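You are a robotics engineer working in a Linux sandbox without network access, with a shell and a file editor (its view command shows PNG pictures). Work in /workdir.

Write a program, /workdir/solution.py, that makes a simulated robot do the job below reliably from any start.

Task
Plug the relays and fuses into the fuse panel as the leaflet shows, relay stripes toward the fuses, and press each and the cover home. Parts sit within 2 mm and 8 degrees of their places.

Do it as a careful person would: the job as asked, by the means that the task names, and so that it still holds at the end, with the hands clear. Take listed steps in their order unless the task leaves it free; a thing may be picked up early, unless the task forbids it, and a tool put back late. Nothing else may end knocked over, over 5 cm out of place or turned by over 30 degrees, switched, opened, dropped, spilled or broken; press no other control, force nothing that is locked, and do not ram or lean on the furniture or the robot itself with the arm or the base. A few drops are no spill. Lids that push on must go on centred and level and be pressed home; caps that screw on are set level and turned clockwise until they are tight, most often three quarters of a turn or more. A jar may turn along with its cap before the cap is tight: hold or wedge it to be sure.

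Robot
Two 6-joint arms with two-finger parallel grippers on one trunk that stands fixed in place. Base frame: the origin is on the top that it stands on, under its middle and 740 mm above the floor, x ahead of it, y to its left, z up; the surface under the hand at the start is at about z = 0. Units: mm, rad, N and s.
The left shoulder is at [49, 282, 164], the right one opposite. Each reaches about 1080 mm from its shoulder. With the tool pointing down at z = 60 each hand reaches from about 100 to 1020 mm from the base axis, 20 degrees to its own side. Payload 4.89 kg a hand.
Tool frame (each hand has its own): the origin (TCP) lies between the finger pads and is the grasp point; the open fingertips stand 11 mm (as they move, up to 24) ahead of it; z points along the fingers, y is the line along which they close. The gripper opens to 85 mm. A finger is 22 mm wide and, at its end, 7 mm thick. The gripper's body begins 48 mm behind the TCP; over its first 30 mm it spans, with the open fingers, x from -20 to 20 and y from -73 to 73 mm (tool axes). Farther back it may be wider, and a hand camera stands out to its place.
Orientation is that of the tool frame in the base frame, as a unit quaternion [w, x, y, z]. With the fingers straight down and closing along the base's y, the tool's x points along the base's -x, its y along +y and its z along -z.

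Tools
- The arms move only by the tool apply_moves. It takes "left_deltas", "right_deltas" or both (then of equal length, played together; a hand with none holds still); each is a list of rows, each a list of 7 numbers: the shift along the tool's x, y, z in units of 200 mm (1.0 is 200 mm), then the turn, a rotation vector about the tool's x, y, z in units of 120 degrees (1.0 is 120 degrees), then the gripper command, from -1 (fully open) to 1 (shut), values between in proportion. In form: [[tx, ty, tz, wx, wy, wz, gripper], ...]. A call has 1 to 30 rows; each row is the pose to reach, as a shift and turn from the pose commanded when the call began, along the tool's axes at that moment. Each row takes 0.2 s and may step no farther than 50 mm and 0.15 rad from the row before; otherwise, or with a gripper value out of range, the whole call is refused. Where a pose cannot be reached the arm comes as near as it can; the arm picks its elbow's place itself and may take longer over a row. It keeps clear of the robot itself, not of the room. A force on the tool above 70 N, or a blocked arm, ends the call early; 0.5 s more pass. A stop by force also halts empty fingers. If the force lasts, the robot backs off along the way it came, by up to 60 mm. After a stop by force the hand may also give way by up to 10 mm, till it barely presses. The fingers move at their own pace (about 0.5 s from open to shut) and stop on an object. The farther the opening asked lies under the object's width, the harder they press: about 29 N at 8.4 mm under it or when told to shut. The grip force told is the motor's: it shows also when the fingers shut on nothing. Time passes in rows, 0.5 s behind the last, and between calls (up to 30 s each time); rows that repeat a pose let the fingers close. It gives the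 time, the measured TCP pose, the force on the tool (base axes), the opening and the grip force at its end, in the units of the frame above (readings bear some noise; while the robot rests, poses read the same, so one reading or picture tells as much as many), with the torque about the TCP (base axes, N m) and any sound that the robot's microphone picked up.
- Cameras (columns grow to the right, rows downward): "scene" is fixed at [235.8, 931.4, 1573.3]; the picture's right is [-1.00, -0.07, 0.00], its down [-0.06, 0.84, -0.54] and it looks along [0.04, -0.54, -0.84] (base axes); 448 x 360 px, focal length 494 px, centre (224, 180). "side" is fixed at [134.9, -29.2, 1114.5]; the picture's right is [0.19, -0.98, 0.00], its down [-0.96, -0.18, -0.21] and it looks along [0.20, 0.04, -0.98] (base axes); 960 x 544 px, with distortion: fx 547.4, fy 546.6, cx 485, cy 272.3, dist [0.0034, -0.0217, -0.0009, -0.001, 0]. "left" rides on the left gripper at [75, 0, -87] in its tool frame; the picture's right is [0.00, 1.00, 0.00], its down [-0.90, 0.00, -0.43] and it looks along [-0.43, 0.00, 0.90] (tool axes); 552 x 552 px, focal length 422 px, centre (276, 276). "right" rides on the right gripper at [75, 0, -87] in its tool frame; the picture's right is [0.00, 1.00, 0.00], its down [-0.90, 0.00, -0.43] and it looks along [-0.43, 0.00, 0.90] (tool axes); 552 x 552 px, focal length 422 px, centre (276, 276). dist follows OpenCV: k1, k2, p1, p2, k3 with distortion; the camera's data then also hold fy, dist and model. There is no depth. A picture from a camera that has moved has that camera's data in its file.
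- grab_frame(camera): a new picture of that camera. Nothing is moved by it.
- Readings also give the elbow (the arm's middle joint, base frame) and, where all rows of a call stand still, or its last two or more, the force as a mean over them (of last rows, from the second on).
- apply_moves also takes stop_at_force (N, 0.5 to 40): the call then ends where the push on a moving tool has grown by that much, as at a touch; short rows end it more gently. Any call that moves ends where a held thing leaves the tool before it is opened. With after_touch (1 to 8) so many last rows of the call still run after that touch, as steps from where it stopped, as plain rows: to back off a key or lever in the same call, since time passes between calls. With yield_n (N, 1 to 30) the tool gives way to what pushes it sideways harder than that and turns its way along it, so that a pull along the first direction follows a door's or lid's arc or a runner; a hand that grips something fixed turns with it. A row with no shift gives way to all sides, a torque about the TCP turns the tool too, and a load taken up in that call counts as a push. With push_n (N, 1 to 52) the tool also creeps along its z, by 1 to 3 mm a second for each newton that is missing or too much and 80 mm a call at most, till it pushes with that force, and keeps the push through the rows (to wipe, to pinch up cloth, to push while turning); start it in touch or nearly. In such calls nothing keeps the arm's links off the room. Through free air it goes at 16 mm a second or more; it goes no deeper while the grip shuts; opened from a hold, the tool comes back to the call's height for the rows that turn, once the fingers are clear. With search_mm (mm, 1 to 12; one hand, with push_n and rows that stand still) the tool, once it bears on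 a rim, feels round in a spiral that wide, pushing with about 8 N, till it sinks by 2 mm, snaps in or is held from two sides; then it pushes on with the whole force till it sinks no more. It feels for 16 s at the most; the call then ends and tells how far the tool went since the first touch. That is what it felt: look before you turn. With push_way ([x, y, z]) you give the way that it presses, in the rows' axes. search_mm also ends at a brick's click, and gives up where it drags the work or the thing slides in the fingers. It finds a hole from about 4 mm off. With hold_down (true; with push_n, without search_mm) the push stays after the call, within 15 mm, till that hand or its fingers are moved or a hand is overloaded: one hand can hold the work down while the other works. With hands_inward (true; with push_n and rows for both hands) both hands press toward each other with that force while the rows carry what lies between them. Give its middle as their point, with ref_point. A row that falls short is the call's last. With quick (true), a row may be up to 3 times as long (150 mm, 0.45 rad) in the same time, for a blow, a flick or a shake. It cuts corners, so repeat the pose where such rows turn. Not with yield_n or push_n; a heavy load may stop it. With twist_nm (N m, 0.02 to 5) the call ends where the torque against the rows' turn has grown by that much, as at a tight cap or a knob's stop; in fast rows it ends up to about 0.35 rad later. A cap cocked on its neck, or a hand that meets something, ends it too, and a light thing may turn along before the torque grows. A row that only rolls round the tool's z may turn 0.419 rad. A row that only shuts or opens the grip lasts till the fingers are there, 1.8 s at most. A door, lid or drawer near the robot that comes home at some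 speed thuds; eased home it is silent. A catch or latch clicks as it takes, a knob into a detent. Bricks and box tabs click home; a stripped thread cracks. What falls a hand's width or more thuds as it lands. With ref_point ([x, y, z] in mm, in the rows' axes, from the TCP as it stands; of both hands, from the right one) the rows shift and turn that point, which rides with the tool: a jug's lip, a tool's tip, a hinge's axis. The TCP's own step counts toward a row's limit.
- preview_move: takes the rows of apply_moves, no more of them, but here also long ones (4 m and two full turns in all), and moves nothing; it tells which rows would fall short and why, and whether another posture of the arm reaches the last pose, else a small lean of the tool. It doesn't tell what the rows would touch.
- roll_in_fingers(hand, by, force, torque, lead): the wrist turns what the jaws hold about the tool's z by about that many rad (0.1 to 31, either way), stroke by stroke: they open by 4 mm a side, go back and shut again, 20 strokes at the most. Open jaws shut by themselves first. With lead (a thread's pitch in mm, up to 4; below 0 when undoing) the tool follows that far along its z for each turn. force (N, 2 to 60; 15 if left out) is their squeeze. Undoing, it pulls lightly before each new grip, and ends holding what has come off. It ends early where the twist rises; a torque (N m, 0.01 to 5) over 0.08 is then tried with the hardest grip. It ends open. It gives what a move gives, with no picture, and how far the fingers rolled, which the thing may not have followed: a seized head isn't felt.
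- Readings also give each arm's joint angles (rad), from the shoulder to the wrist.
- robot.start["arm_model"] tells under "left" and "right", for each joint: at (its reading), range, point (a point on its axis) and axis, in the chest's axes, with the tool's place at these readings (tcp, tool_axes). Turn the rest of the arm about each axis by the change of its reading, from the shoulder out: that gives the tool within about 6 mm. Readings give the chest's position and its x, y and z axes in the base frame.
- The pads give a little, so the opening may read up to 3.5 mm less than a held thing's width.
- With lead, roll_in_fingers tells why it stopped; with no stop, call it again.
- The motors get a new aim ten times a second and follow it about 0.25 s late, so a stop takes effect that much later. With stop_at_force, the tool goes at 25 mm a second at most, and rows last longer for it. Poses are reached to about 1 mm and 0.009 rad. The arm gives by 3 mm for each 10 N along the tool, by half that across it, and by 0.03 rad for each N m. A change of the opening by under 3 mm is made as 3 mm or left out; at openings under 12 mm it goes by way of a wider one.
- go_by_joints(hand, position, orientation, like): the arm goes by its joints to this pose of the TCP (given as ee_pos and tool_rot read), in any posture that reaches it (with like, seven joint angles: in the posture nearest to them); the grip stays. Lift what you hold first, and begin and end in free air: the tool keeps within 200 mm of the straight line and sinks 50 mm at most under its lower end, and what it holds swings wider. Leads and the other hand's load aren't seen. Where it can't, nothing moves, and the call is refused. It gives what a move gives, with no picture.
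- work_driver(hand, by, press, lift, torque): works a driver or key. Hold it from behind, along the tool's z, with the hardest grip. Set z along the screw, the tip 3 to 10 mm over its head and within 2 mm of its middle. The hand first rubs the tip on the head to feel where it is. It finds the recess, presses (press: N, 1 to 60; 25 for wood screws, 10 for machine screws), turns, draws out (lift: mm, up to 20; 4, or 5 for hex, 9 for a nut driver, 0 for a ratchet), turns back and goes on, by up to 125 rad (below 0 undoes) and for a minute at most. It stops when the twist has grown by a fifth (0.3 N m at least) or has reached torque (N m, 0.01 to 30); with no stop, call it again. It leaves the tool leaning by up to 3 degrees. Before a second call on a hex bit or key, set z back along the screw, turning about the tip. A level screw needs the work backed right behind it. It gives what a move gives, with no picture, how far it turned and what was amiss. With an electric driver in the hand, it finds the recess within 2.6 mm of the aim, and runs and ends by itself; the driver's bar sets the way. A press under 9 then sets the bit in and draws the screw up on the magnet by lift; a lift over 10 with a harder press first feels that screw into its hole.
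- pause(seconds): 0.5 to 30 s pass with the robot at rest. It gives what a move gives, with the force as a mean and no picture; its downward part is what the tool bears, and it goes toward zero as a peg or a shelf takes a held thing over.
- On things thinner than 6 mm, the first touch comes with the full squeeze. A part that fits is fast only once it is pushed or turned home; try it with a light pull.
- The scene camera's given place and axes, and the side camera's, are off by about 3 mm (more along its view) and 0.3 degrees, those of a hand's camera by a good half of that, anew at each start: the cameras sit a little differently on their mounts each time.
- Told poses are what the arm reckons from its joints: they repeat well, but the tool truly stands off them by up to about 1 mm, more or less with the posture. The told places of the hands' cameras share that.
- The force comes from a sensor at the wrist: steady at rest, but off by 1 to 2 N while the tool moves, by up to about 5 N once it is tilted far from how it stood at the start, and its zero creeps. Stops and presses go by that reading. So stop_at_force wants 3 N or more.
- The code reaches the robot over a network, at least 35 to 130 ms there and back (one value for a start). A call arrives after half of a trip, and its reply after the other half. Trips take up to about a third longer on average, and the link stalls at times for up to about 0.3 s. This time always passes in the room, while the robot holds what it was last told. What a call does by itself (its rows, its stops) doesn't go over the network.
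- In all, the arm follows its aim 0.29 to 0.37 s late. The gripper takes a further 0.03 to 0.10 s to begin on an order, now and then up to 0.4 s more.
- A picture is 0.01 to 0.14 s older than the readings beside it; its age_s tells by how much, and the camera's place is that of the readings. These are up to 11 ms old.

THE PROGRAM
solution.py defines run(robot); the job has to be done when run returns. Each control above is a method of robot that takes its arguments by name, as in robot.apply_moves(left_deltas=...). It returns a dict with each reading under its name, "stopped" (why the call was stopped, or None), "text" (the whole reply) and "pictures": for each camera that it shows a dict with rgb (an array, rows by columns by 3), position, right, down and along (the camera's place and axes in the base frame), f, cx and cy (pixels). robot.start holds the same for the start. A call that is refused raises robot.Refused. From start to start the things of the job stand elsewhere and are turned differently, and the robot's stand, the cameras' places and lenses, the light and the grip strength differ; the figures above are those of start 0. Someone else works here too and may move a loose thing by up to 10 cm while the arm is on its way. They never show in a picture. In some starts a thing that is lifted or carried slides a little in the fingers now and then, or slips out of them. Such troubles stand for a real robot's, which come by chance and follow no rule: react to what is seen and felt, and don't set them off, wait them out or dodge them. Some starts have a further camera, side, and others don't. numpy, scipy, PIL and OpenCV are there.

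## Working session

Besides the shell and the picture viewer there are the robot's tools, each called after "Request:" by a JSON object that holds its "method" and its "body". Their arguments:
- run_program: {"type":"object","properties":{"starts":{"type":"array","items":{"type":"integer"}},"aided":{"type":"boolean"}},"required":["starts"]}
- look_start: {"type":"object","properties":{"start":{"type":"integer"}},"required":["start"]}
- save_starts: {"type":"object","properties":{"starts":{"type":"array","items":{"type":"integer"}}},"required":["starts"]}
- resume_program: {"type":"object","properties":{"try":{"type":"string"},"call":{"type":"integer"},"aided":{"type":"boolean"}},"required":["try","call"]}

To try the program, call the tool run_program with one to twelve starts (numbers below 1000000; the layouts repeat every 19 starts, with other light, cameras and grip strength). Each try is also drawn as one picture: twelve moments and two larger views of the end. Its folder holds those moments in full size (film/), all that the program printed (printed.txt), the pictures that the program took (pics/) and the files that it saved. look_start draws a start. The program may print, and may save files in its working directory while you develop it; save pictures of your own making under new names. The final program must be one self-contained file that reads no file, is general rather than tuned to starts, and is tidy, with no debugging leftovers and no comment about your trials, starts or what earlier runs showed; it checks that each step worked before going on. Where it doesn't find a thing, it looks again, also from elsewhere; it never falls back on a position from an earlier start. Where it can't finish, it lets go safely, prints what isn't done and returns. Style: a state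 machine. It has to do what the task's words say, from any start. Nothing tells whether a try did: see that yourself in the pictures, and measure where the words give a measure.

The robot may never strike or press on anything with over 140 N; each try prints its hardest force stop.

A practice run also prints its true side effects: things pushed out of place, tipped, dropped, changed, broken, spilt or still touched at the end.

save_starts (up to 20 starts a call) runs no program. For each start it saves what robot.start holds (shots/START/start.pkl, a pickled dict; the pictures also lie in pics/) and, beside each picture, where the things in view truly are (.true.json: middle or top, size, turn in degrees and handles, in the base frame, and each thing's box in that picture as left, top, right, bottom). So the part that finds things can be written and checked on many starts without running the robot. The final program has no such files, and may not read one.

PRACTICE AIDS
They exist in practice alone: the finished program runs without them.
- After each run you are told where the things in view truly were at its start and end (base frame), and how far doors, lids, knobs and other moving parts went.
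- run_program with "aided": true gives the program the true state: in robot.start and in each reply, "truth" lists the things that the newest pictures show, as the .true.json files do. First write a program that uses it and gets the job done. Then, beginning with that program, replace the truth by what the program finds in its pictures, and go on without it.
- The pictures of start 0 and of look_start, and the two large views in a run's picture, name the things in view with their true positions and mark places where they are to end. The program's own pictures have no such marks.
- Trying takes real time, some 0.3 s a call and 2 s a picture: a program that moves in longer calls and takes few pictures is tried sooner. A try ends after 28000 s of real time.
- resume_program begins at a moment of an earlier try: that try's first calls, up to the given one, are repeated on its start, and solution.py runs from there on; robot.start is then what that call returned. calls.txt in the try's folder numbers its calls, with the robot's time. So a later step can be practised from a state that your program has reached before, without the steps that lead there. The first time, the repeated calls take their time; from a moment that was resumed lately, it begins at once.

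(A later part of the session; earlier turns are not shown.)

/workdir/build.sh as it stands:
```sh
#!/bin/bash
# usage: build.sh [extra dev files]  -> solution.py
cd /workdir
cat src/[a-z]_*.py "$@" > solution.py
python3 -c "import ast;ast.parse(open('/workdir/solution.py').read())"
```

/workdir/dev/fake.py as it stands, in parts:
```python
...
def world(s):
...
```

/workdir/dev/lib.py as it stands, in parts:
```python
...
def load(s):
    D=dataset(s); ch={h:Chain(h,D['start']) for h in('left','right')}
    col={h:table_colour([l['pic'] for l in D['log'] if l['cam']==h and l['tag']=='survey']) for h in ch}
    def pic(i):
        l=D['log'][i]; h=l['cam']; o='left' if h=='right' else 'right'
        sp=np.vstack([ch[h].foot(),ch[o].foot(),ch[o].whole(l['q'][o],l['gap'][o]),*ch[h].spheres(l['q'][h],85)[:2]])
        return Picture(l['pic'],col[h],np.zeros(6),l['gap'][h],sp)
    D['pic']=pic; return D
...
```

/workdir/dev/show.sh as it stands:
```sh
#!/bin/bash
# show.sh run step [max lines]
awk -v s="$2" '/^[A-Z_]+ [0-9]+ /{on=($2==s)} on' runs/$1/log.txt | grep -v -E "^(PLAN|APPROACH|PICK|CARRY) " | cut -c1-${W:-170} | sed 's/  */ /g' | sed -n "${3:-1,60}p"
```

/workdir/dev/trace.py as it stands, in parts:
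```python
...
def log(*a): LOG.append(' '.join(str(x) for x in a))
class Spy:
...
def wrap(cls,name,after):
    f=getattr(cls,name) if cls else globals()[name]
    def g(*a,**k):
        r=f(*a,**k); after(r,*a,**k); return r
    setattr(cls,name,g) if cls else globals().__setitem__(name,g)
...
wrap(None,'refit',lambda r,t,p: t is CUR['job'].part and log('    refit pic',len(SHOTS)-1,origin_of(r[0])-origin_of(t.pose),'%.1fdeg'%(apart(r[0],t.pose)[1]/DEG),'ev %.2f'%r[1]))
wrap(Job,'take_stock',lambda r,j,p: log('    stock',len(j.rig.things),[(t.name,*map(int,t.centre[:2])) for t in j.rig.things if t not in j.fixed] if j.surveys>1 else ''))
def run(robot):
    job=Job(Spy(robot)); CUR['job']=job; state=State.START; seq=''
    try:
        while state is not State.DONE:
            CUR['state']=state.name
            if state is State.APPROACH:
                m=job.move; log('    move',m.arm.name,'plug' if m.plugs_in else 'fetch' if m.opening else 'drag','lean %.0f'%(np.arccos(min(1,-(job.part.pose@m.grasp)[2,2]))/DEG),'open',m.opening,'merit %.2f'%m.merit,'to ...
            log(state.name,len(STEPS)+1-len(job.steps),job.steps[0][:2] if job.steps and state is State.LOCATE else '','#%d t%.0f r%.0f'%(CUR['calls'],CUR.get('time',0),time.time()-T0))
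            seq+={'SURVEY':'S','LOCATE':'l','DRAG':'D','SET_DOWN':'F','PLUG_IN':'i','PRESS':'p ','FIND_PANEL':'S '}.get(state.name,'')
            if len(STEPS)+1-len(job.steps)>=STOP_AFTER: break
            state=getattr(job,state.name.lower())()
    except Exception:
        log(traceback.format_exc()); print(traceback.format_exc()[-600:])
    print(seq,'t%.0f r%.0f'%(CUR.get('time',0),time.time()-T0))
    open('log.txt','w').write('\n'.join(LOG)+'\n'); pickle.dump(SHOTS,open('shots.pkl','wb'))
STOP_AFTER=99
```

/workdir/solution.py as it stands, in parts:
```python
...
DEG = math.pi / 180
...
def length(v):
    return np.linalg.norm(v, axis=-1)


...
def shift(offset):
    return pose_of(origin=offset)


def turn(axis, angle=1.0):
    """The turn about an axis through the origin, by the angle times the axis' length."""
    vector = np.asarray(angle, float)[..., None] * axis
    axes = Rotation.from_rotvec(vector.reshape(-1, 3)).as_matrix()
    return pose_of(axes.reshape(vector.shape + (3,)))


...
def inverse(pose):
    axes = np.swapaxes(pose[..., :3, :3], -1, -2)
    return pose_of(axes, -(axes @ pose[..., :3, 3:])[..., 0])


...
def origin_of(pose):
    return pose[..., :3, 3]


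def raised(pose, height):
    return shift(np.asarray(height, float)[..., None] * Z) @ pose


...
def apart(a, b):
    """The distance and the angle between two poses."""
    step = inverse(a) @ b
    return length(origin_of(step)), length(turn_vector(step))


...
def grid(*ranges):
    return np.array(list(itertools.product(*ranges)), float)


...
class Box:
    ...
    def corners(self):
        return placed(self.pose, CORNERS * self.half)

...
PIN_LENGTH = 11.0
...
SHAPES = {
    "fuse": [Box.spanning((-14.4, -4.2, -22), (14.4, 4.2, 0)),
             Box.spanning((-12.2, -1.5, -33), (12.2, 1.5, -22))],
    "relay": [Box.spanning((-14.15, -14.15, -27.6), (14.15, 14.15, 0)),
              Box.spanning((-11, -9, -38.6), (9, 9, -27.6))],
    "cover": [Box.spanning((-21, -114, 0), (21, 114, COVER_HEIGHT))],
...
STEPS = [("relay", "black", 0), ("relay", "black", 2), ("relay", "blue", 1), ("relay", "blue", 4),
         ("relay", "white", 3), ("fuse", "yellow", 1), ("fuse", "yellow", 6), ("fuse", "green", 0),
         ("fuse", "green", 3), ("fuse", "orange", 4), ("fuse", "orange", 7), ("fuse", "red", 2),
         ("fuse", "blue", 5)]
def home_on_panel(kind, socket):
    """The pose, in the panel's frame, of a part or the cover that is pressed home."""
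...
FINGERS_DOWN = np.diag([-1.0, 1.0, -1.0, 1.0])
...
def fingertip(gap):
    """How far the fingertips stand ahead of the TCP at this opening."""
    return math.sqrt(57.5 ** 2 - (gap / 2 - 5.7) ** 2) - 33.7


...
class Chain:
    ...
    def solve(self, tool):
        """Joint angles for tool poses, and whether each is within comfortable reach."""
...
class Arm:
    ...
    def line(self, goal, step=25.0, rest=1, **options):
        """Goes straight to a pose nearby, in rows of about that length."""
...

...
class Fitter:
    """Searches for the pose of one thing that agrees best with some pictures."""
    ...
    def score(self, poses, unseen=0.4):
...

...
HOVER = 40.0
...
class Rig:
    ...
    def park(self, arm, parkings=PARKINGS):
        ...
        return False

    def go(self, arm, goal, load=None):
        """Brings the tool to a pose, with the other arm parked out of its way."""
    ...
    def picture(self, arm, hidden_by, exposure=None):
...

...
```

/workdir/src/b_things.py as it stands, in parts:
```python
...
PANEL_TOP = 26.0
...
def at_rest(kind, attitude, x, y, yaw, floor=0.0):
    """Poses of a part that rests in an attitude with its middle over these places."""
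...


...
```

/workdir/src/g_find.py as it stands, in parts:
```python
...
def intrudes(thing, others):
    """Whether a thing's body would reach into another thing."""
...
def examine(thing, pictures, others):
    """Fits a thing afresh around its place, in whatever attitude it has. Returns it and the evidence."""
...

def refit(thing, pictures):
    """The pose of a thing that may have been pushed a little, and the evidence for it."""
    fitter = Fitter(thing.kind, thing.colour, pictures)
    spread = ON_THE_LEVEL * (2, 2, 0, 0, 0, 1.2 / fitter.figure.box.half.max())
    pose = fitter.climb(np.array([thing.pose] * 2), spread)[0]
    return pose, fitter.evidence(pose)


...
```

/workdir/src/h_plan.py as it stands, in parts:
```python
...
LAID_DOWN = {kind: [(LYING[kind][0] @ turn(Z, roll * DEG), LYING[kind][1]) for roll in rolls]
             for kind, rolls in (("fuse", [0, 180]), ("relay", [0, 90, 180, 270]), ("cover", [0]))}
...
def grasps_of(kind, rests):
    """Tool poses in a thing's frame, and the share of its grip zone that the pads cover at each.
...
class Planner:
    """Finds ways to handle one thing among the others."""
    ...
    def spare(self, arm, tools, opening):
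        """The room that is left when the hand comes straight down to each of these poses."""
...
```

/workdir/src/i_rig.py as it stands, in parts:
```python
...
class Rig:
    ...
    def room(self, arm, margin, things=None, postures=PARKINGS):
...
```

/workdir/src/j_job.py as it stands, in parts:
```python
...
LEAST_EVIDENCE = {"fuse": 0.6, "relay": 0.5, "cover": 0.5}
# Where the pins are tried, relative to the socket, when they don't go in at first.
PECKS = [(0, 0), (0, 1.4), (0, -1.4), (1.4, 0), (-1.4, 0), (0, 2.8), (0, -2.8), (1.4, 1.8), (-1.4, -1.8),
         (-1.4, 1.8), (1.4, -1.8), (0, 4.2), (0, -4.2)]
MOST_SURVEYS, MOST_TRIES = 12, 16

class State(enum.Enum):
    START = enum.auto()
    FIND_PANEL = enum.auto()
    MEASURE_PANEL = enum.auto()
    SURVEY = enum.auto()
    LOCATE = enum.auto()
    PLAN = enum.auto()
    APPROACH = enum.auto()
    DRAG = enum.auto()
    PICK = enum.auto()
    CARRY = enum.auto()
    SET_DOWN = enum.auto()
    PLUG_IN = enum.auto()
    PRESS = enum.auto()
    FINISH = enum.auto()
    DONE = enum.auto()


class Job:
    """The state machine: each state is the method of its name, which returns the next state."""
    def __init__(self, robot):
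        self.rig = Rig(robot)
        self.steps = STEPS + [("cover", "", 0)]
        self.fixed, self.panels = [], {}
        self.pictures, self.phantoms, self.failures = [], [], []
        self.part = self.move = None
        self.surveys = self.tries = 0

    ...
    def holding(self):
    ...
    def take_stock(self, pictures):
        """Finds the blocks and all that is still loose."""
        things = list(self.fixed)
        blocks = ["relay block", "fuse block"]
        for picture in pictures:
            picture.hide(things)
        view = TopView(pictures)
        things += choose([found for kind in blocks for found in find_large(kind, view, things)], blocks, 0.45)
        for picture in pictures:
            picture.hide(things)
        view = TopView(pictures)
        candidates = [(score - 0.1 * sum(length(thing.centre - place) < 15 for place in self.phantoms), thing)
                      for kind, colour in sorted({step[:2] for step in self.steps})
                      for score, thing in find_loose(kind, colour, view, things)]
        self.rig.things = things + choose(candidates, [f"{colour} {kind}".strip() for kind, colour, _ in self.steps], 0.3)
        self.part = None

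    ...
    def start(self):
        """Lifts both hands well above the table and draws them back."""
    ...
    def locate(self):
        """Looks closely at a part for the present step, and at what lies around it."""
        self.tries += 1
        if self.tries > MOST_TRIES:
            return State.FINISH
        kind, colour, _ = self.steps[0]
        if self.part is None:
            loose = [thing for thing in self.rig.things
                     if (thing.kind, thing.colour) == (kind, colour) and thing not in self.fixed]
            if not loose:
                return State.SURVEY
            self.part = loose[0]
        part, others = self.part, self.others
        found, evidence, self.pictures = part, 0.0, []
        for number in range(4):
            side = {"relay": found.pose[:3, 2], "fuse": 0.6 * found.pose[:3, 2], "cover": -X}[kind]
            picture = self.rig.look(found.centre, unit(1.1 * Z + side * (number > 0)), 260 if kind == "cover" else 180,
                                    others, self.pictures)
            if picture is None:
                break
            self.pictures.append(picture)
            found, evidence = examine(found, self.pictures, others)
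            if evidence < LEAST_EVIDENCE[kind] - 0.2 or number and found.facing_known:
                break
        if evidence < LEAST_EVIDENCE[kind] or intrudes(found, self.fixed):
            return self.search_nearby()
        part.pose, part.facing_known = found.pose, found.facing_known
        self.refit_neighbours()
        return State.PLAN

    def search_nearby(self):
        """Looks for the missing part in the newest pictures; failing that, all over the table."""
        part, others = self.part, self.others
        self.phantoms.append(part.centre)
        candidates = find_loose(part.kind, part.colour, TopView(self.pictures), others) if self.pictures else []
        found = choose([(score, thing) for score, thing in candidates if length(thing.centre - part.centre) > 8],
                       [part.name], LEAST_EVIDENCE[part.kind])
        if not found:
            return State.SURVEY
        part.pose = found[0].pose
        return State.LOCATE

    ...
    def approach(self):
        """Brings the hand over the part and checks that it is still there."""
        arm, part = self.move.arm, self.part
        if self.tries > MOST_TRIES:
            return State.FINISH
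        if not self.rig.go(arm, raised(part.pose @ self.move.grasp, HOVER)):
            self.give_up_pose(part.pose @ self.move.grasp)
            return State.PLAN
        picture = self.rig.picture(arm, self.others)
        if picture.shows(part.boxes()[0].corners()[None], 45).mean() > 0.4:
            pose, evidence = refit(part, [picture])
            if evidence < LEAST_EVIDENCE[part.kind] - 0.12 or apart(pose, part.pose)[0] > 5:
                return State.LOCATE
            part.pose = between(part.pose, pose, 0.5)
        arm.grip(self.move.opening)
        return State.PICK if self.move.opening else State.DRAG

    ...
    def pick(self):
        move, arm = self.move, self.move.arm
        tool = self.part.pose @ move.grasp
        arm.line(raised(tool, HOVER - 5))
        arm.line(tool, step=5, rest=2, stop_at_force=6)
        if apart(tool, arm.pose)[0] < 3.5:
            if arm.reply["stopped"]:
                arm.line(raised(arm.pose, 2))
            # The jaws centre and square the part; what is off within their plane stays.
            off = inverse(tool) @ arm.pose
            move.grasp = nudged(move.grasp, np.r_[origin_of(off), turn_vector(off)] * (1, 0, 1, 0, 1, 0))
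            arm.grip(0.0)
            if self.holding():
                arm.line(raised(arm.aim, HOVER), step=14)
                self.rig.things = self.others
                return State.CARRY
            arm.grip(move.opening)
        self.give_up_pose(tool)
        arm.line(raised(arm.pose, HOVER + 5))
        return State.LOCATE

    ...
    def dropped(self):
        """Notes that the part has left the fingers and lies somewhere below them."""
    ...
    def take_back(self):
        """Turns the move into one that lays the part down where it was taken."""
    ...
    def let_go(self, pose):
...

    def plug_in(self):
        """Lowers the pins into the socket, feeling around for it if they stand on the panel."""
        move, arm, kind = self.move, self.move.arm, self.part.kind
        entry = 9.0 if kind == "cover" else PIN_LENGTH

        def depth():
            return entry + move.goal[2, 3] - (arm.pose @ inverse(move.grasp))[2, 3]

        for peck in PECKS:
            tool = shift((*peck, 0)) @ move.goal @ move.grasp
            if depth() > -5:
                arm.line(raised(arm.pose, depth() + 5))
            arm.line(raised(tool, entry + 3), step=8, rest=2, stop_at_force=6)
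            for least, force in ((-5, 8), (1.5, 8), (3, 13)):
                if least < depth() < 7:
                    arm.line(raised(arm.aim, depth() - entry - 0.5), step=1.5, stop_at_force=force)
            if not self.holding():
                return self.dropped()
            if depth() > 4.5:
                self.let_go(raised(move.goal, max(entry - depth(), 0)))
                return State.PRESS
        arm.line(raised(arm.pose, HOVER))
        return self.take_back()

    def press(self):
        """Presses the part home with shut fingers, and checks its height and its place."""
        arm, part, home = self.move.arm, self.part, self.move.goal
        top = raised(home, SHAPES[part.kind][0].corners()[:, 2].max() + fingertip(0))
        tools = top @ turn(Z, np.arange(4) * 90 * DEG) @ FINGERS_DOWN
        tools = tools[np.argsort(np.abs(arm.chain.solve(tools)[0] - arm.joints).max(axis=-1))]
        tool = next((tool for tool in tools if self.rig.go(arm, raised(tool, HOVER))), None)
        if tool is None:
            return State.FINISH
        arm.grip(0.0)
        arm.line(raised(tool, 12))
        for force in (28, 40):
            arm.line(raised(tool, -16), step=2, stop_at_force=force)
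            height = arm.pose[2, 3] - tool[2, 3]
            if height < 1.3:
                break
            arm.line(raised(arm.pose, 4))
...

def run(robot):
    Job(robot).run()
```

```bash
cd /workdir; python3 - <<'E'
p='src/j_job.py'; s=open(p).read()
def rep(a,b):
    global s
    assert s.count(a)==1,(s.count(a),a)
    s=s.replace(a,b)
def between(a,b,new):
    global s
    i=s.index(a); j=s.index(b,i); s=s[:i]+new+s[j:]
between('# Where the pins are tried','MOST_SURVEYS','''# Where the pins are tried, relative to the socket, when they don't go in at first.
PECKS = np.array(sorted(grid((0, -1.3, 1.3, -2.6, 2.6), (0, -1.4, 1.4, -2.8, 2.8, -4.2, 4.2), [0]),
                        key=lambda peck: length(peck * (1.2, 1, 1))))[:23]
''')
rep('''    PRESS = enum.auto()
''','''    PRESS = enum.auto()
    CHECK_PARTS = enum.auto()
''')
rep('''        self.fixed, self.panels = [], {}
        self.pictures, self.phantoms, self.failures = [], [], []
        self.part = self.move = None
''','''        self.fixed, self.panels, self.seated = [], {}, {}
        self.offsets = {arm: np.zeros(3) for arm in self.rig.arms}
        self.pictures, self.phantoms, self.failures = [], [], []
        self.part = self.move = self.doubted = self.gripped = None
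''')
rep('''        candidates = [(score - 0.1 * sum(length(thing.centre - place) < 15 for place in self.phantoms), thing)
''','''        candidates = [(score - 0.1 * sum(name == thing.name and length(thing.centre - place) < 15
                                         for name, place in self.phantoms), thing)
''')
rep('self.phantoms.append(part.centre)','self.phantoms.append((part.name, part.centre))')
rep('''            found, evidence = examine(found, self.pictures, others)
''','''            found, evidence = examine(found if evidence > LEAST_EVIDENCE[kind] else part, self.pictures, others)
''')
rep('''        if evidence < LEAST_EVIDENCE[kind] or intrudes(found, self.fixed):
''','''        if evidence < LEAST_EVIDENCE[kind] or intrudes(found, self.fixed) or not true_to_colour(found, self.pictures):
''')
rep('''            if evidence < LEAST_EVIDENCE[part.kind] - 0.12 or apart(pose, part.pose)[0] > 5:
                return State.LOCATE
            part.pose = between(part.pose, pose, 0.5)
''','''            if evidence > LEAST_EVIDENCE[part.kind] - 0.12 and apart(pose, part.pose)[0] < 5:
                part.pose = between(part.pose, pose, 0.5)
            elif self.doubted is None or length(self.doubted - part.centre) > 4:
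                self.doubted = part.centre
                return State.LOCATE
''')
rep('''            if self.holding():
                arm.line(raised(arm.aim, HOVER), step=14)
''','''            if self.holding():
                self.gripped = self.rig.picture(arm, [])
                arm.line(raised(arm.aim, HOVER), step=14)
''')
between('    def plug_in(self):','def run(robot)','''    def plug_in(self):
        """Lowers the pins into the socket, feeling around for it if they stand on the panel."""
        move, arm = self.move, self.move.arm
        rims = [9.0 if self.part.kind == "cover" else PIN_LENGTH]

        def place():
            return origin_of(arm.pose @ inverse(move.grasp)) - origin_of(move.goal)

        for peck in PECKS + self.offsets[arm]:
            rim = np.percentile(rims, 75)
            if place()[2] < rim + 4:
                arm.line(raised(arm.pose, rim + 5 - place()[2]))
            arm.line(shift(peck + (rim + 3) * Z) @ move.goal @ move.grasp, step=8, rest=2, stop_at_force=6)
            for least, force in ((-5, 8), (1.5, 8), (3, 13)):
                if least < rim - place()[2] < 7:
                    arm.line(raised(arm.aim, rim - 11.5 - place()[2]), step=1.5, stop_at_force=force)
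            if not self.holding():
                return self.dropped()
            if rim - place()[2] > 4.3:
                self.offsets[arm] += 0.4 * (np.clip(place(), -2, 2) * (1, 1, 0) - self.offsets[arm])
                self.let_go(raised(move.goal, np.clip(place()[2], 0, 6)))
                return State.PRESS
            rims.append(place()[2])
        arm.line(raised(arm.pose, HOVER))
        return self.take_back()

    def go_over(self, arm, kind, home):
        """Brings the hand over a thing at home. Returns the pose in which shut fingers touch its top, or None."""
        top = shift(self.offsets[arm]) @ raised(home, SHAPES[kind][0].corners()[:, 2].max() + fingertip(0))
        tools = top @ turn(Z, np.arange(4) * 90 * DEG) @ FINGERS_DOWN
        tools = tools[np.argsort(np.abs(arm.chain.solve(tools)[0] - arm.joints).max(axis=-1))]
        return next((tool for tool in tools if self.rig.go(arm, raised(tool, HOVER - 10))), None)

    def push_home(self, arm, tool):
        """Presses down with shut fingers; tells whether they end at the height of the pose."""
        arm.opening = 0.0
        arm.line(raised(tool, 14), rest=3 if arm.gap > 5 else 1)
        for force in (28, 40):
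            arm.line(raised(tool, -16), step=2, stop_at_force=force)
            height = arm.pose[2, 3] - tool[2, 3]
            if not 1.3 < height < 8:
                break
            arm.line(raised(arm.pose, 4))
        arm.line(raised(tool, HOVER - 10))
        return -3 < height <= 1.3

    def press(self):
        """Looks whether the part stands in its socket, presses it home and checks its height."""
        arm, part, home = self.move.arm, self.part, self.move.goal
        for along in (0, -85, 85) if part.kind == "cover" else [0]:
            tool = self.go_over(arm, part.kind, home @ shift(along * Y))
            if tool is None:
                return State.LOCATE
            if part.kind != "cover":
                pose, evidence = refit(part, [self.rig.picture(arm, self.others)])
                if evidence < 0.36 or apart(pose, part.pose)[0] > 6:
                    return State.LOCATE
            if not self.push_home(arm, tool):
                return State.LOCATE
        part.pose = home
        self.fixed.append(part)
        self.seated[self.steps.pop(0)] = part
        self.part, self.failures, self.tries = None, [], 0
        return {0: State.FINISH, 1: State.CHECK_PARTS}.get(len(self.steps), State.LOCATE)

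    def check_parts(self):
        """Before the cover goes on, feels whether every part still sits home; takes up again what doesn't."""
        arm, loose = self.move.arm, []
        for step, part in list(self.seated.items()):
            tool = self.go_over(arm, part.kind, self.panels[arm] @ home_on_panel(step[0], step[2]))
            if tool is not None and not self.push_home(arm, tool):
                loose.append(step)
                self.fixed.remove(self.seated.pop(step))
        self.steps = loose + self.steps
        return State.SURVEY if loose else State.LOCATE

    def finish(self):
        """Lays down what is still held, clears the hands away and tells what isn't done."""
        if self.part and self.move and self.holding() and not self.move.arm.opening:
            arm = self.move.arm
            arm.line(raised(arm.pose, -arm.pose[2, 3]), step=5, stop_at_force=5)
            self.let_go(arm.pose @ inverse(self.move.grasp))
        for arm in self.rig.arms:
            self.rig.park(arm)
        missing = [f"{colour} {kind}".strip() for kind, colour, _ in self.steps]
        print("Not done: " + ", ".join(missing) if missing else "All parts and the cover are pressed home.")
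        return State.DONE


''')
open(p,'w').write(s)

p='src/g_find.py'; s=open(p).read()
rep('''def refit(thing, pictures):''','''def true_to_colour(thing, pictures):
    """Whether no other colour of its kind fits a thing clearly better."""
    scores = {colour: Fitter(kind, colour, pictures).score(thing.pose[None])[0]
              for kind, colour, _ in STEPS if kind == thing.kind}
    return all(score < scores[thing.colour] + 0.06 for score in scores.values())


def refit(thing, pictures):''')
open(p,'w').write(s)

p='dev/trace.py'; s=open(p).read()
rep("def run(robot):\n    job=Job(Spy(robot)); CUR['job']=job; state=State.START; seq=''\n","""SNAPS={}; RESUME=None
import io,base64,zlib
class _P(pickle.Pickler):
    def persistent_id(s,o):
        if isinstance(o,Spy): return 'spy'
        if isinstance(o,Picture): return 'none'
        if isinstance(o,type) and o.__name__ in globals() and globals()[o.__name__] is o and o.__module__==Job.__module__: return 'cls:'+o.__name__
        if isinstance(o,dict) and 'pictures' in o and 'text' in o: return 'reply'
def snap(job):
    b=io.BytesIO(); _P(b).dump(job); return b.getvalue()
def unsnap(data,spy,reply):
    u=pickle.Unpickler(io.BytesIO(data)); u.persistent_load=lambda k:{'spy':spy,'none':None,'reply':reply}[k] if k[:4]!='cls:' else globals()[k[4:]]
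    job=u.load(); job.pictures=[]; return job
def run(robot):
    if RESUME:
        name,CUR['calls'],data=pickle.loads(zlib.decompress(base64.b64decode(RESUME))); job=unsnap(data,Spy(robot),robot.start); state=State[name]
    else: job=Job(Spy(robot)); state=State.START
    CUR['job']=job; seq=''
""")
rep("            CUR['state']=state.name\n","            CUR['state']=state.name\n            if state is not State.START: SNAPS[CUR['calls'],state.name]=zlib.compress(snap(job))\n")
rep("'FIND_PANEL':'S '}","'FIND_PANEL':'S ','CHECK_PARTS':'C '}")
rep("pickle.dump(SHOTS,open('shots.pkl','wb'))","pickle.dump(SHOTS,open('shots.pkl','wb')); pickle.dump(SNAPS,open('snaps.pkl','wb'))")
rep("wrap(Job,'take_stock'","wrap(Job,'push_home',lambda r,j,a,t: r or log('    push_home FAILED'))\nwrap(None,'true_to_colour',lambda r,t,p: r or log('    wrong colour'))\nwrap(Job,'take_stock'")
open(p,'w').write(s)
E
cat > dev/resume.py <<'E'
# usage: resume.py RUN CALL STATE [STOP_AFTER]  -> builds solution.py
import sys,pickle,zlib,base64,subprocess
run,call,state=sys.argv[1],int(sys.argv[2]),sys.argv[3]
data=zlib.decompress(pickle.load(open(f'/workdir/runs/{run}/snaps.pkl','rb'))[call,state])
open('/tmp/res.py','w').write('RESUME=%r\nSTOP_AFTER=%s\n'%(base64.b64encode(zlib.compress(pickle.dumps((state,call,data)))),sys.argv[4] if len(sys.argv)>4 else 99))
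subprocess.run(['/workdir/build.sh','dev/trace.py','/tmp/res.py'])
E
./build.sh dev/trace.py; python3 - <<'E'
import importlib.util,pickle
g={'__name__':'sol'}; exec(open('/workdir/solution.py').read(),g)
print(g['PECKS'][:,:2].tolist())
class R: start=pickle.load(open('/workdir/shots/0/start.pkl','rb')); Refused=Exception
j=g['Job'](g['Spy'](R)); d=g['snap'](j); print(len(d)); j2=g['unsnap'](d,g['Spy'](R),R.start); print(j2.rig.arms[0].pose[:3,3],list(j2.offsets)[0] is j2.rig.arms[0])
E
```

```text
[[0.0, 0.0], [0.0, -1.4], [0.0, 1.4], [-1.3, 0.0], [1.3, 0.0], [-1.3, -1.4], [-1.3, 1.4], [1.3, -1.4], [1.3, 1.4], [0.0, -2.8], [0.0, 2.8], [-2.6, 0.0], [2.6, 0.0], [-1.3, -2.8], [-1.3, 2.8], [1.3, -2.8], [1.3, 2.8], [-2.6, -1.4], [-2.6, 1.4], [2.6, -1.4], [2.6, 1.4], [-2.6, -2.8], [-2.6, 2.8]]
2238
[642.5 239.2 271.1] True
```

Request:
{"method": "run_program", "body": {"starts": [8,3,4,5], "aided": true}}

```text
start 8: the program ran to its end; ended at 1488 s after 584 calls; force stops 0; side effects: none; picture: runs/016_start8/film.png
truly, at the start (base frame, mm): black relay middle [186.0, 370.0, 14.0], turned 26.0 degrees; blue relay middle [337.0, 95.0, 14.0], turned -36.0 degrees; black relay middle [104.0, 314.0, 14.0], turned -117.0 degrees; white relay middle [91.0, -22.0, 14.0], turned 46.0 degrees; blue relay middle [353.0, 208.0, 14.0], turned -60.0 degrees; green fuse middle [378.0, -366.0, 4.0], turned -122.0 degrees; yellow fuse middle [218.0, -234.0, 4.0], turned -85.0 degrees; red fuse middle [65.0, -297.0, 4.0], turned -57.0 degrees; green fuse middle [395.0, -258.0, 4.0], turned 79.0 degrees; orange fuse middle [86.0, -193.0, 4.0], turned 38.0 degrees; blue fuse middle [234.0, -513.0, 4.0], turned -34.0 degrees; yellow fuse middle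 [316.0, -304.0, 4.0], turned -59.0 degrees; orange fuse middle [299.0, -145.0, 4.0], turned -102.0 degrees; fuse cover middle [370.0, -63.0, 14.0], turned 84.0 degrees; leaflet middle [539.0, -60.0, 133.0], turned -90.0 degrees
truly, at the end (base frame, mm): black relay middle [254.0, 36.0, 34.0], turned -90.0 degrees; blue relay middle [254.0, -12.0, 34.0], turned -90.0 degrees; black relay middle [254.0, -60.0, 34.0], turned -90.0 degrees; white relay middle [254.0, -108.0, 34.0], turned -90.0 degrees; blue relay middle [254.0, -156.0, 34.0], turned -90.0 degrees; green fuse middle [319.0, -212.0, 4.0], turned -128.0 degrees; yellow fuse middle [190.0, -128.0, 31.0], turned 90.0 degrees; red fuse middle [65.0, -297.0, 4.0], turned -57.0 degrees; green fuse middle [395.0, -258.0, 4.0], turned 79.0 degrees; orange fuse middle [86.0, -193.0, 4.0], turned 38.0 degrees; blue fuse middle [234.0, -513.0, 4.0], turned -34.0 degrees; yellow fuse middle [190.0, 7.0, 31.0], turned -90.0 degrees; orange fuse middle [299.0, -145.0, 4.0], turned -102.0 degrees; fuse cover middle [370.0, -63.0, 14.0], turned 84.0 degrees
Not done: green fuse, green fuse, orange fuse, orange fuse, red fuse, blue fuse, cover
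S lip lDlDlFlip lip lFlip lFlip lFlip lFlip lDlDlDlDlDlDlDlDlDlDlDlDlDlDlDlDl t1488 r789

start 3: the program ran to its end; ended at 1959 s after 854 calls; force stops 0; side effects: none; picture: runs/016_start3/film.png
truly, at the start (base frame, mm): black relay middle [203.0, 181.0, 14.0], turned -166.0 degrees; blue relay middle [214.0, -8.0, 14.0], turned -39.0 degrees; black relay middle [217.0, 103.0, 14.0], turned -93.0 degrees; white relay middle [378.0, 315.0, 14.0], turned 151.0 degrees; blue relay middle [352.0, 35.0, 19.0], turned 6.0 degrees; green fuse middle [196.0, -100.0, 4.0], turned -175.0 degrees; yellow fuse middle [214.0, -275.0, 4.0], turned -165.0 degrees; red fuse middle [434.0, -407.0, 4.0], turned 9.0 degrees; green fuse middle [175.0, -363.0, 4.0], turned 138.0 degrees; orange fuse middle [461.0, -319.0, 4.0], turned -19.0 degrees; blue fuse middle [496.0, -398.0, 4.0], turned -47.0 degrees; yellow fuse middle [383.0, -260.0, 4.0], turned -34.0 degrees; orange fuse middle [500.0, -179.0, 4.0], turned -28.0 degrees; fuse cover middle [449.0, -21.0, 14.0], turned 99.0 degrees; leaflet middle [639.0, -110.0, 133.0], turned -90.0 degrees; relay block middle [320.0, 175.0, 11.0], turned -90.0 degrees
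truly, at the end (base frame, mm): black relay middle [354.0, -110.0, 34.0], turned -90.0 degrees; blue relay middle [354.0, -62.0, 34.0], turned -90.0 degrees; black relay middle [354.0, -14.0, 34.0], turned -90.0 degrees; white relay middle [354.0, -158.0, 34.0], turned -90.0 degrees; blue relay middle [354.0, -206.0, 34.0], turned -89.0 degrees; green fuse middle [196.0, -100.0, 4.0], turned -175.0 degrees; yellow fuse middle [290.0, -43.0, 31.0], turned 90.0 degrees; red fuse middle [434.0, -407.0, 4.0], turned 9.0 degrees; green fuse middle [208.0, -155.0, 4.0], turned 139.0 degrees; orange fuse middle [461.0, -319.0, 4.0], turned -19.0 degrees; blue fuse middle [496.0, -398.0, 4.0], turned -47.0 degrees; yellow fuse middle [290.0, -178.0, 31.0], turned 90.0 degrees; orange fuse middle [500.0, -179.0, 4.0], turned -28.0 degrees; fuse cover middle [449.0, -21.0, 14.0], turned 99.0 degrees
Not done: green fuse, green fuse, orange fuse, orange fuse, red fuse, blue fuse, cover
S lip lSlFlip lFlip lSlSlSlFlFlip lFlip lip lFliFlFlip lDlDlDlDlDlDlDlDlDlDlDlDlDlDlDlDl t1959 r1046

start 4: the program ran to its end; ended at 1223 s after 490 calls; force stops 0; side effects: none; picture: runs/016_start4/film.png
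truly, at the start (base frame, mm): black relay middle [185.0, 358.0, 14.0], turned -3.0 degrees; blue relay middle [166.0, -3.0, 14.0], turned -4.0 degrees; black relay middle [361.0, 240.0, 14.0], turned 128.0 degrees; white relay middle [212.0, 99.0, 14.0], turned 105.0 degrees; blue relay middle [177.0, 307.0, 14.0], turned 98.0 degrees; green fuse middle [177.0, -277.0, 4.0], turned 136.0 degrees; yellow fuse middle [527.0, -327.0, 4.0], turned -130.0 degrees; red fuse middle [327.0, -503.0, 4.0], turned -147.0 degrees; green fuse middle [183.0, -454.0, 4.0], turned 64.0 degrees; orange fuse middle [368.0, -101.0, 4.0], turned -64.0 degrees; blue fuse middle [437.0, -267.0, 4.0], turned 75.0 degrees; yellow fuse middle [458.0, -413.0, 4.0], turned 81.0 degrees; orange fuse middle [373.0, -286.0, 4.0], turned -32.0 degrees; fuse cover middle [400.0, 62.0, 14.0], turned 80.0 degrees; leaflet middle [590.0, -49.0, 133.0], turned -92.0 degrees; relay block middle [270.0, 225.0, 11.0], turned -90.0 degrees
truly, at the end (base frame, mm): black relay middle [304.0, 36.0, 34.0], turned -90.0 degrees; blue relay middle [304.0, -12.0, 34.0], turned -90.0 degrees; black relay middle [304.0, -60.0, 34.0], turned -90.0 degrees; white relay middle [304.0, -108.0, 34.0], turned -90.0 degrees; blue relay middle [304.0, -156.0, 34.0], turned -90.0 degrees; green fuse middle [177.0, -277.0, 4.0], turned 136.0 degrees; yellow fuse middle [240.0, 8.0, 31.0], turned 90.0 degrees; red fuse middle [327.0, -503.0, 4.0], turned -147.0 degrees; green fuse middle [177.0, -433.0, 4.0], turned 64.0 degrees; orange fuse middle [368.0, -101.0, 4.0], turned -64.0 degrees; blue fuse middle [437.0, -267.0, 4.0], turned 75.0 degrees; yellow fuse middle [240.0, -127.0, 31.0], turned 90.0 degrees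; orange fuse middle [373.0, -286.0, 4.0], turned -32.0 degrees; fuse cover middle [400.0, 62.0, 14.0], turned 80.0 degrees; fuse block middle [270.0, -335.0, 11.0], turned -90.0 degrees
d
    self.reply = self.robot.apply_moves(**{self.name + "_deltas": rows.tolist()}, **options)
                 ~~~~~~~~~~~~~~~~~~~~~~^^^^^^^^^^^^^^^^^^^^^^^^^^^^^^^^^^^^^^^^^^^^^^^^^^^^^
  File "solution.py", line 1951, in apply_moves
    r=s.r.apply_moves(**k); CUR['calls']+=1; CUR['time']=r['time']; h='left' if 'left_deltas' in k else 'right'
           ~~~~~~~~~~~~^^
Refused: row 1 steps farther than a row can; nothing moved

S lip lSlFlip lip lFlFlip lFlFlFlip lFlip lip llDl t1223 r631

start 5: the program ran to its end; ended at 2552 s after 1023 calls; force stops 0; side effects: none; picture: runs/016_start5/film.png
truly, at the start (base frame, mm): black relay middle [305.0, 187.0, 14.0], turned 75.0 degrees; blue relay middle [257.0, 45.0, 14.0], turned -153.0 degrees; black relay middle [107.0, 226.0, 14.0], turned 171.0 degrees; white relay middle [94.0, 170.0, 14.0], turned -20.0 degrees; blue relay middle [217.0, 291.0, 14.0], turned -134.0 degrees; green fuse middle [282.0, -530.0, 4.0], turned -178.0 degrees; yellow fuse middle [267.0, -267.0, 4.0], turned 83.0 degrees; red fuse middle [67.0, -71.0, 4.0], turned -138.0 degrees; green fuse middle [69.0, -239.0, 4.0], turned 139.0 degrees; orange fuse middle [330.0, -379.0, 4.0], turned 5.0 degrees; blue fuse middle [381.0, -308.0, 4.0], turned 22.0 degrees; yellow fuse middle [305.0, -46.0, 4.0], turned 171.0 degrees; orange fuse middle [394.0, -460.0, 4.0], turned 161.0 degrees; fuse cover middle [355.0, -110.0, 14.0], turned -90.0 degrees; leaflet middle [539.0, -110.0, 133.0], turned -90.0 degrees; relay block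 middle [220.0, 175.0, 11.0], turned -90.0 degrees
truly, at the end (base frame, mm): black relay middle [254.0, -110.0, 34.0], turned -90.0 degrees; blue relay middle [254.0, -62.0, 34.0], turned -90.0 degrees; black relay middle [254.0, -14.0, 34.0], turned -90.0 degrees; white relay middle [254.0, -158.0, 34.0], turned -89.0 degrees; blue relay middle [254.0, -206.0, 34.0], turned -90.0 degrees; yellow fuse middle [190.0, -42.0, 31.0], turned 90.0 degrees; red fuse middle [67.0, -71.0, 4.0], turned -138.0 degrees; green fuse middle [190.0, -97.0, 31.0], turned 90.0 degrees; orange fuse middle [190.0, -124.0, 31.0], turned -90.0 degrees; blue fuse middle [381.0, -308.0, 4.0], turned 22.0 degrees; yellow fuse middle [190.0, -178.0, 31.0], turned 90.0 degrees; orange fuse middle [328.0, -269.0, 4.0], turned 163.0 degrees; fuse cover middle [355.0, -110.0, 14.0], turned -90.0 degrees
Not done: orange fuse, red fuse, blue fuse, cover
S lFlip lSlSlSllSlFlip lFlip lFlFlip lFlip lFlip lFlip lDlDlDlDlDlDlDlip llFlip lFlip lDlDlDlDlDlDlDlDlDlDlDlDlDlDlDlDl t2552 r1330
```

```bash
cd /workdir; cat > /tmp/a.py <<'E'
exec(open('/workdir/dev/fake.py').read())
job=world(3)
while job.steps:
    k,c,n=job.steps[0]; job.part=[t for t in job.rig.things if (t.kind,t.colour)==(k,c) and t not in job.fixed][0]
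    home=job.home(job.rig.arms[0]); rooms={arm:job.rig.room(arm,55,job.others) for arm in job.rig.arms}
    P=Planner(job.part,job.others,[home],rooms,[]); out=''
    for att in LAID_DOWN[k][:4]:
        rest=(at_rest(k,att,0,0,0),1.5); g,h=grasps_of(k,[rest,(home,PANEL_TOP+2.5)]); g,h=g[h>0.4],h[h>0.4]
        sp=P.spare(P.arms[0],home@g,P.width+9); lean=np.arccos(-(home@g)[:,2,2])/DEG
        out+=f' | {len(g)} ok2:{(sp>2).sum()} ok1:{(sp>1).sum()} max{sp.max():.1f} lean{lean[sp>2].min(initial=99):.0f}-{lean[sp>2].max(initial=0):.0f}'
    print(k,c,n,out)
    job.part.pose=home; job.fixed.append(job.part); job.steps=job.steps[1:]
E
OMP_NUM_THREADS=1 python3 /tmp/a.py; tail -32 runs/016_start4/log.txt | cut -c1-150 | head -24
```

```text
relay black 0  | 78 ok2:65 ok1:66 max11.9 lean30-60 | 78 ok2:66 ok1:66 max11.9 lean30-55 | 78 ok2:29 ok1:29 max11.9 lean30-50 | 78 ok2:44 ok1:44 max11.9 lean30-45
relay black 2  | 78 ok2:47 ok1:49 max11.9 lean30-55 | 78 ok2:59 ok1:59 max11.9 lean30-55 | 78 ok2:32 ok1:34 max9.9 lean30-40 | 78 ok2:44 ok1:44 max11.9 lean30-45
relay blue 1  | 78 ok2:43 ok1:48 max11.9 lean30-60 | 78 ok2:26 ok1:30 max2.8 lean30-55 | 78 ok2:30 ok1:32 max11.9 lean30-50 | 78 ok2:16 ok1:20 max2.8 lean30-45
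relay blue 4  | 78 ok2:41 ok1:42 max11.9 lean30-55 | 78 ok2:66 ok1:66 max11.9 lean30-55 | 78 ok2:0 ok1:0 max0.9 lean99-0 | 78 ok2:34 ok1:34 max11.9 lean30-40
relay white 3  | 78 ok2:32 ok1:35 max11.9 lean30-50 | 78 ok2:26 ok1:30 max2.9 lean30-55 | 78 ok2:0 ok1:2 max1.4 lean99-0 | 78 ok2:12 ok1:20 max2.9 lean30-40
fuse yellow 1  | 18 ok2:14 ok1:15 max7.8 lean30-60 | 18 ok2:8 ok1:8 max7.8 lean30-45
fuse yellow 6  | 18 ok2:8 ok1:8 max7.8 lean30-50 | 18 ok2:0 ok1:0 max-11.0 lean99-0
fuse green 0  | 18 ok2:0 ok1:0 max0.0 lean99-0 | 18 ok2:0 ok1:0 max0.7 lean99-0
fuse green 3  | 18 ok2:17 ok1:17 max7.8 lean30-60 | 18 ok2:4 ok1:4 max7.8 lean30-35
fuse orange 4  | 18 ok2:0 ok1:0 max0.7 lean99-0 | 18 ok2:2 ok1:2 max2.6 lean30-30
fuse orange 7  | 18 ok2:0 ok1:0 max0.7 lean99-0 | 18 ok2:0 ok1:0 max-16.8 lean99-0
fuse red 2  | 18 ok2:0 ok1:0 max0.7 lean99-0 | 18 ok2:0 ok1:0 max0.7 lean99-0
fuse blue 5  | 18 ok2:0 ok1:0 max0.7 lean99-0 | 18 ok2:0 ok1:0 max-9.5 lean99-0
cover  0  | 18 ok2:14 ok1:14 max3.0 lean0-15
Traceback (most recent call last):
  File "solution.py", line 2005, in run
    state=getattr(job,state.name.lower())()
  File "solution.py", line 1685, in locate
    picture = self.rig.look(found.centre, unit(1.1 * Z + side * (number > 0)), 260 if kind == "cover" else 180,
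  File "solution.py", line 1510, in look
    if self.go(arm, view):
       ~~~~~~~^^^^^^^^^^^
  File "solution.py", line 1965, in g
    r=f(*a,**k); after(r,*a,**k); return r
  File "solution.py", line 1455, in go
    if path is not None and (length(q - other.joints) < 0.1 or self.park(other, [q])):
                                                               ~~~~~~~~~^^^^^^^^^^^^
  File "solution.py", line 1445, in park
    return arm.follow(path)
           ~~~~~~~~~~^^^^^^
  File "solution.py", line 546, in follow
    if not self.send([between(self.aim, batch[0], 0.5), *batch, batch[-1]]):
           ~~~~~~~~~^^^^^^^^^^^^^^^^^^^^^^^^^^^^^^^^^^^^^^^^^^^^^^^^^^^^^^^
  File "solution.py", line 524, in send
    self.reply = self.robot.apply_moves(**{self.name + "_deltas": rows.tolist()}, **options)
                 ~~~~~~~~~~~~~~~~~~~~~~^^^^^^^^^^^^^^^^^^^^^^^^^^^^^^^^^^^^^^^^^^^^^^^^^^^^^
  File "solution.py", line 1951, in apply_moves
```

```bash
cd /workdir; grep -B12 Traceback runs/016_start4/log.txt | cut -c1-330; grep -h -E "short|FAILED|wrong col" runs/016_*/log.txt | cut -c1-250 | head -20
```

```text
    examine pic 122 [ 179.8 -458.4    4.2] z [-4. -9.  0.] ev 0.75 True
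    examine pic 123 [ 180.1 -457.4    4.2] z [-5. -9.  0.] ev 0.76 True
PLAN 7  #477 t1191 r617
    move left drag lean 52 open 0.0 merit 0.00 to [ 168.3 -448.4    4.6]
APPROACH 7  #477 t1191 r619
    refit pic 124 [ 1.6 -8.   0. ] 1.3deg ev 0.32
DRAG 7  #484 t1215 r627
      #486 l [ 188.5 -450.4   31.4] F [3.1 1.3 3. ] gap 0.0 3.5 stop 
      #487 l [ 181.9 -431.    31.2] F [3.  0.1 5.1] gap 0.0 5  
      #488 l [ 181.9 -431.    31.1] F [2.9 0.  5.2] gap 0.0    left hand out of reach, approached as far as the arm can: row 1 (row 1: the arm would meet the robot's body; short by 23.0 mm and 0.0 rad)
LOCATE 7 ('fuse', 'green') #488 t1222 r630
      #489 l [ 183.1 -427.5   32.6] F [2.3 1.3 2.1] gap 0.0    left hand out of reach, approached as far as the arm can: row 1 (row 1: the arm would meet the robot's body; short by 14.0 mm and 0.035 rad)
Traceback (most recent call last):
```

```bash
cd /workdir; W=130 dev/show.sh 016_start3 1 1,12; W=130 dev/show.sh 016_start3 3 1,30;  W=130 dev/show.sh 016_start4 1 1,10; W=130 dev/show.sh 016_start5 1 1,24
```

```text
LOCATE 1 ('relay', 'black') #82 t210 r113
 examine pic 28 [353. 33.6 13.8] z [ -0. 0. -10.] ev 0.70 False
 examine pic 29 [352.7 33.9 13.8] z [ -0. -0. -10.] ev 0.64 False
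 examine pic 30 [352.8 33.9 13.8] z [ -0. 0. -10.] ev 0.60 False
 examine pic 31 [352.8 34. 13.8] z [ -0. 0. -10.] ev 0.56 False
 wrong colour
SURVEY 1 #91 t233 r132
 stock 17 [('relay block', 319, 174), ('fuse block', 319, -386), ('blue fuse', 492, -395), ('red fuse', 428, -408), ('yellow fu
LOCATE 1 ('relay', 'black') #121 t302 r177
 examine pic 46 [196.7 179.8 14. ] z [-10. -2. 0.] ev 0.73 False
 examine pic 47 [196.7 179.5 14. ] z [-10. -2. 0.] ev 0.72 True
 move right fetch lean 0 open 44.0 merit 1.38 to [168. 156.9 14. ]
LOCATE 3 ('relay', 'blue') #215 t517 r289
SURVEY 3 #215 t517 r289
 stock 18 [('relay block', 318, 174), ('fuse block', 320, -386), ('blue fuse', 492, -396), ('yellow fuse', 219, -274), ('orange
LOCATE 3 ('relay', 'blue') #244 t575 r328
 examine pic 82 [351.1 34.2 13.8] z [ -0. -0. -10.] ev 0.67 False
 examine pic 83 [350.9 34. 13.8] z [ -0. -0. -10.] ev 0.63 False
 examine pic 84 [351.7 33.8 13.8] z [ -0. -0. -10.] ev 0.57 False
 examine pic 85 [351.8 33.8 13.8] z [ -0. -0. -10.] ev 0.58 False
 wrong colour
SURVEY 3 #256 t624 r359
 stock 18 [('relay block', 318, 174), ('fuse block', 320, -386), ('blue fuse', 492, -396), ('yellow fuse', 220, -274), ('orange
LOCATE 3 ('relay', 'blue') #285 t685 r399
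 examine pic 100 [ 13.2 -45. 21.7] z [-3. 6. -7.] ev 0.59 False
 examine pic 101 [ 11.1 -30.8 14. ] z [5. 9. 0.] ev 0.44 False
 examine pic 102 [ 10.2 -30.3 14. ] z [4. 9. 0.] ev 0.41 False
 examine pic 103 [ 5.8 -27.7 14. ] z [ 0. 10. 0.] ev 0.44 False
SURVEY 3 #297 t733 r424
 stock 18 [('relay block', 319, 174), ('fuse block', 320, -386), ('orange fuse', 495, -177), ('blue fuse', 493, -395), ('yellow
LOCATE 3 ('relay', 'blue') #327 t797 r462
 examine pic 118 [351.7 34.3 15.1] z [ -1. 0. -10.] ev 0.72 False
 examine pic 119 [352. 34.2 13.8] z [ 0. -0. -10.] ev 0.67 False
 examine pic 120 [352.2 34.2 13.8] z [ -0. -0. -10.] ev 0.64 False
 examine pic 121 [352.4 34.1 13.8] z [ 0. -0. -10.] ev 0.62 False
 move right fetch lean 30 open 44.0 merit 0.61 to [143.1 102. 14. ]
 refit pic 122 [-0.5 0.9 -0. ] 0.9deg ev 0.62
SET_DOWN 3 #348 t864 r496
 #350 r [160.6 73.1 27.8] F [-3.4 -0.6 0.8] gap 28.1 4 stop 
LOCATE 3 ('relay', 'blue') #352 t872 r500
 examine pic 125 [150. 90.5 14. ] z [-5. 9. 0.] ev 0.79 False
 examine pic 126 [149.8 90.4 14. ] z [-5. 9. 0.] ev 0.77 True
LOCATE 1 ('relay', 'black') #92 t242 r124
 examine pic 28 [ -0.8 -35.3 14. ] z [-0. 10. 0.] ev 0.61 False
 examine pic 29 [ 2.4 -35.1 14. ] z [-1. 10. 0.] ev 0.55 False
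 examine pic 30 [ -0.8 -35.4 14. ] z [-0. 10. 0.] ev 0.51 False
 examine pic 31 [ 10.3 -30. 14. ] z [4. 9. 0.] ev 0.56 False
SURVEY 1 #107 t304 r153
 stock 18 [('relay block', 270, 226), ('fuse block', 269, -334), ('blue fuse', 435, -272), ('orange fuse', 365, -95), ('yellow 
LOCATE 1 ('relay', 'black') #136 t366 r194
 examine pic 46 [357.6 244.9 14. ] z [-6. 8. 0.] ev 0.80 False
 examine pic 47 [357.8 245.1 14. ] z [-6. 8. 0.] ev 0.75 True
LOCATE 1 ('relay', 'black') #107 t292 r156
 examine pic 33 [ 2.9 -43.3 21.2] z [ 2. 4. -9.] ev 0.56 False
 examine pic 34 [ 1.2 -35.1 13.5] z [-10. 0. 0.] ev 0.40 False
 examine pic 35 [ 4.2 -26.9 14. ] z [ 0. 10. 0.] ev 0.42 False
 examine pic 36 [ 0.9 -26.9 14. ] z [ 0. 10. 0.] ev 0.37 False
SURVEY 1 #119 t335 r185
 stock 18 [('fuse block', 220, -384), ('relay block', 220, 175), ('blue fuse', 375, -309), ('yellow fuse', 310, -46), ('orange 
LOCATE 1 ('relay', 'black') #149 t400 r227
 examine pic 51 [259.6 -42.4 40. ] z [10. -0. 0.] ev 0.60 False
 examine pic 52 [259.5 -39.4 39.8] z [ -0. 0. -10.] ev 0.40 False
 examine pic 53 [256.4 -41.3 50.9] z [ 1. 9. -5.] ev 0.47 False
 examine pic 54 [251.8 -40.8 40. ] z [-10. 2. 0.] ev 0.38 False
SURVEY 1 #162 t461 r264
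 stock 17 [('relay block', 220, 175), ('fuse block', 220, -385), ('blue fuse', 375, -310), ('orange fuse', 324, -379), ('yellow
LOCATE 1 ('relay', 'black') #193 t524 r305
SURVEY 1 #193 t524 r305
 stock 18 [('relay block', 220, 175), ('fuse block', 219, -386), ('orange fuse', 398, -462), ('yellow fuse', 309, -47), ('yello
LOCATE 1 ('relay', 'black') #223 t604 r358
 examine pic 83 [ 186.5 -220.2 40. ] z [-10. 1. 0.] ev 0.52 False
 examine pic 84 [ 186.5 -220.7 40. ] z [10. -0. 0.] ev 0.44 False
 examine pic 85 [ 188.1 -215.8 17.8] z [ 0. 7. -7.] ev 0.40 False
 examine pic 86 [ 191. -214.3 17.1] z [-2. -6. -8.] ev 0.34 False
LOCATE 1 ('relay', 'black') #237 t668 r391
 examine pic 87 [ 108.5 -396.4 13.8] z [ -0. -0. -10.] ev 0.47 False
```

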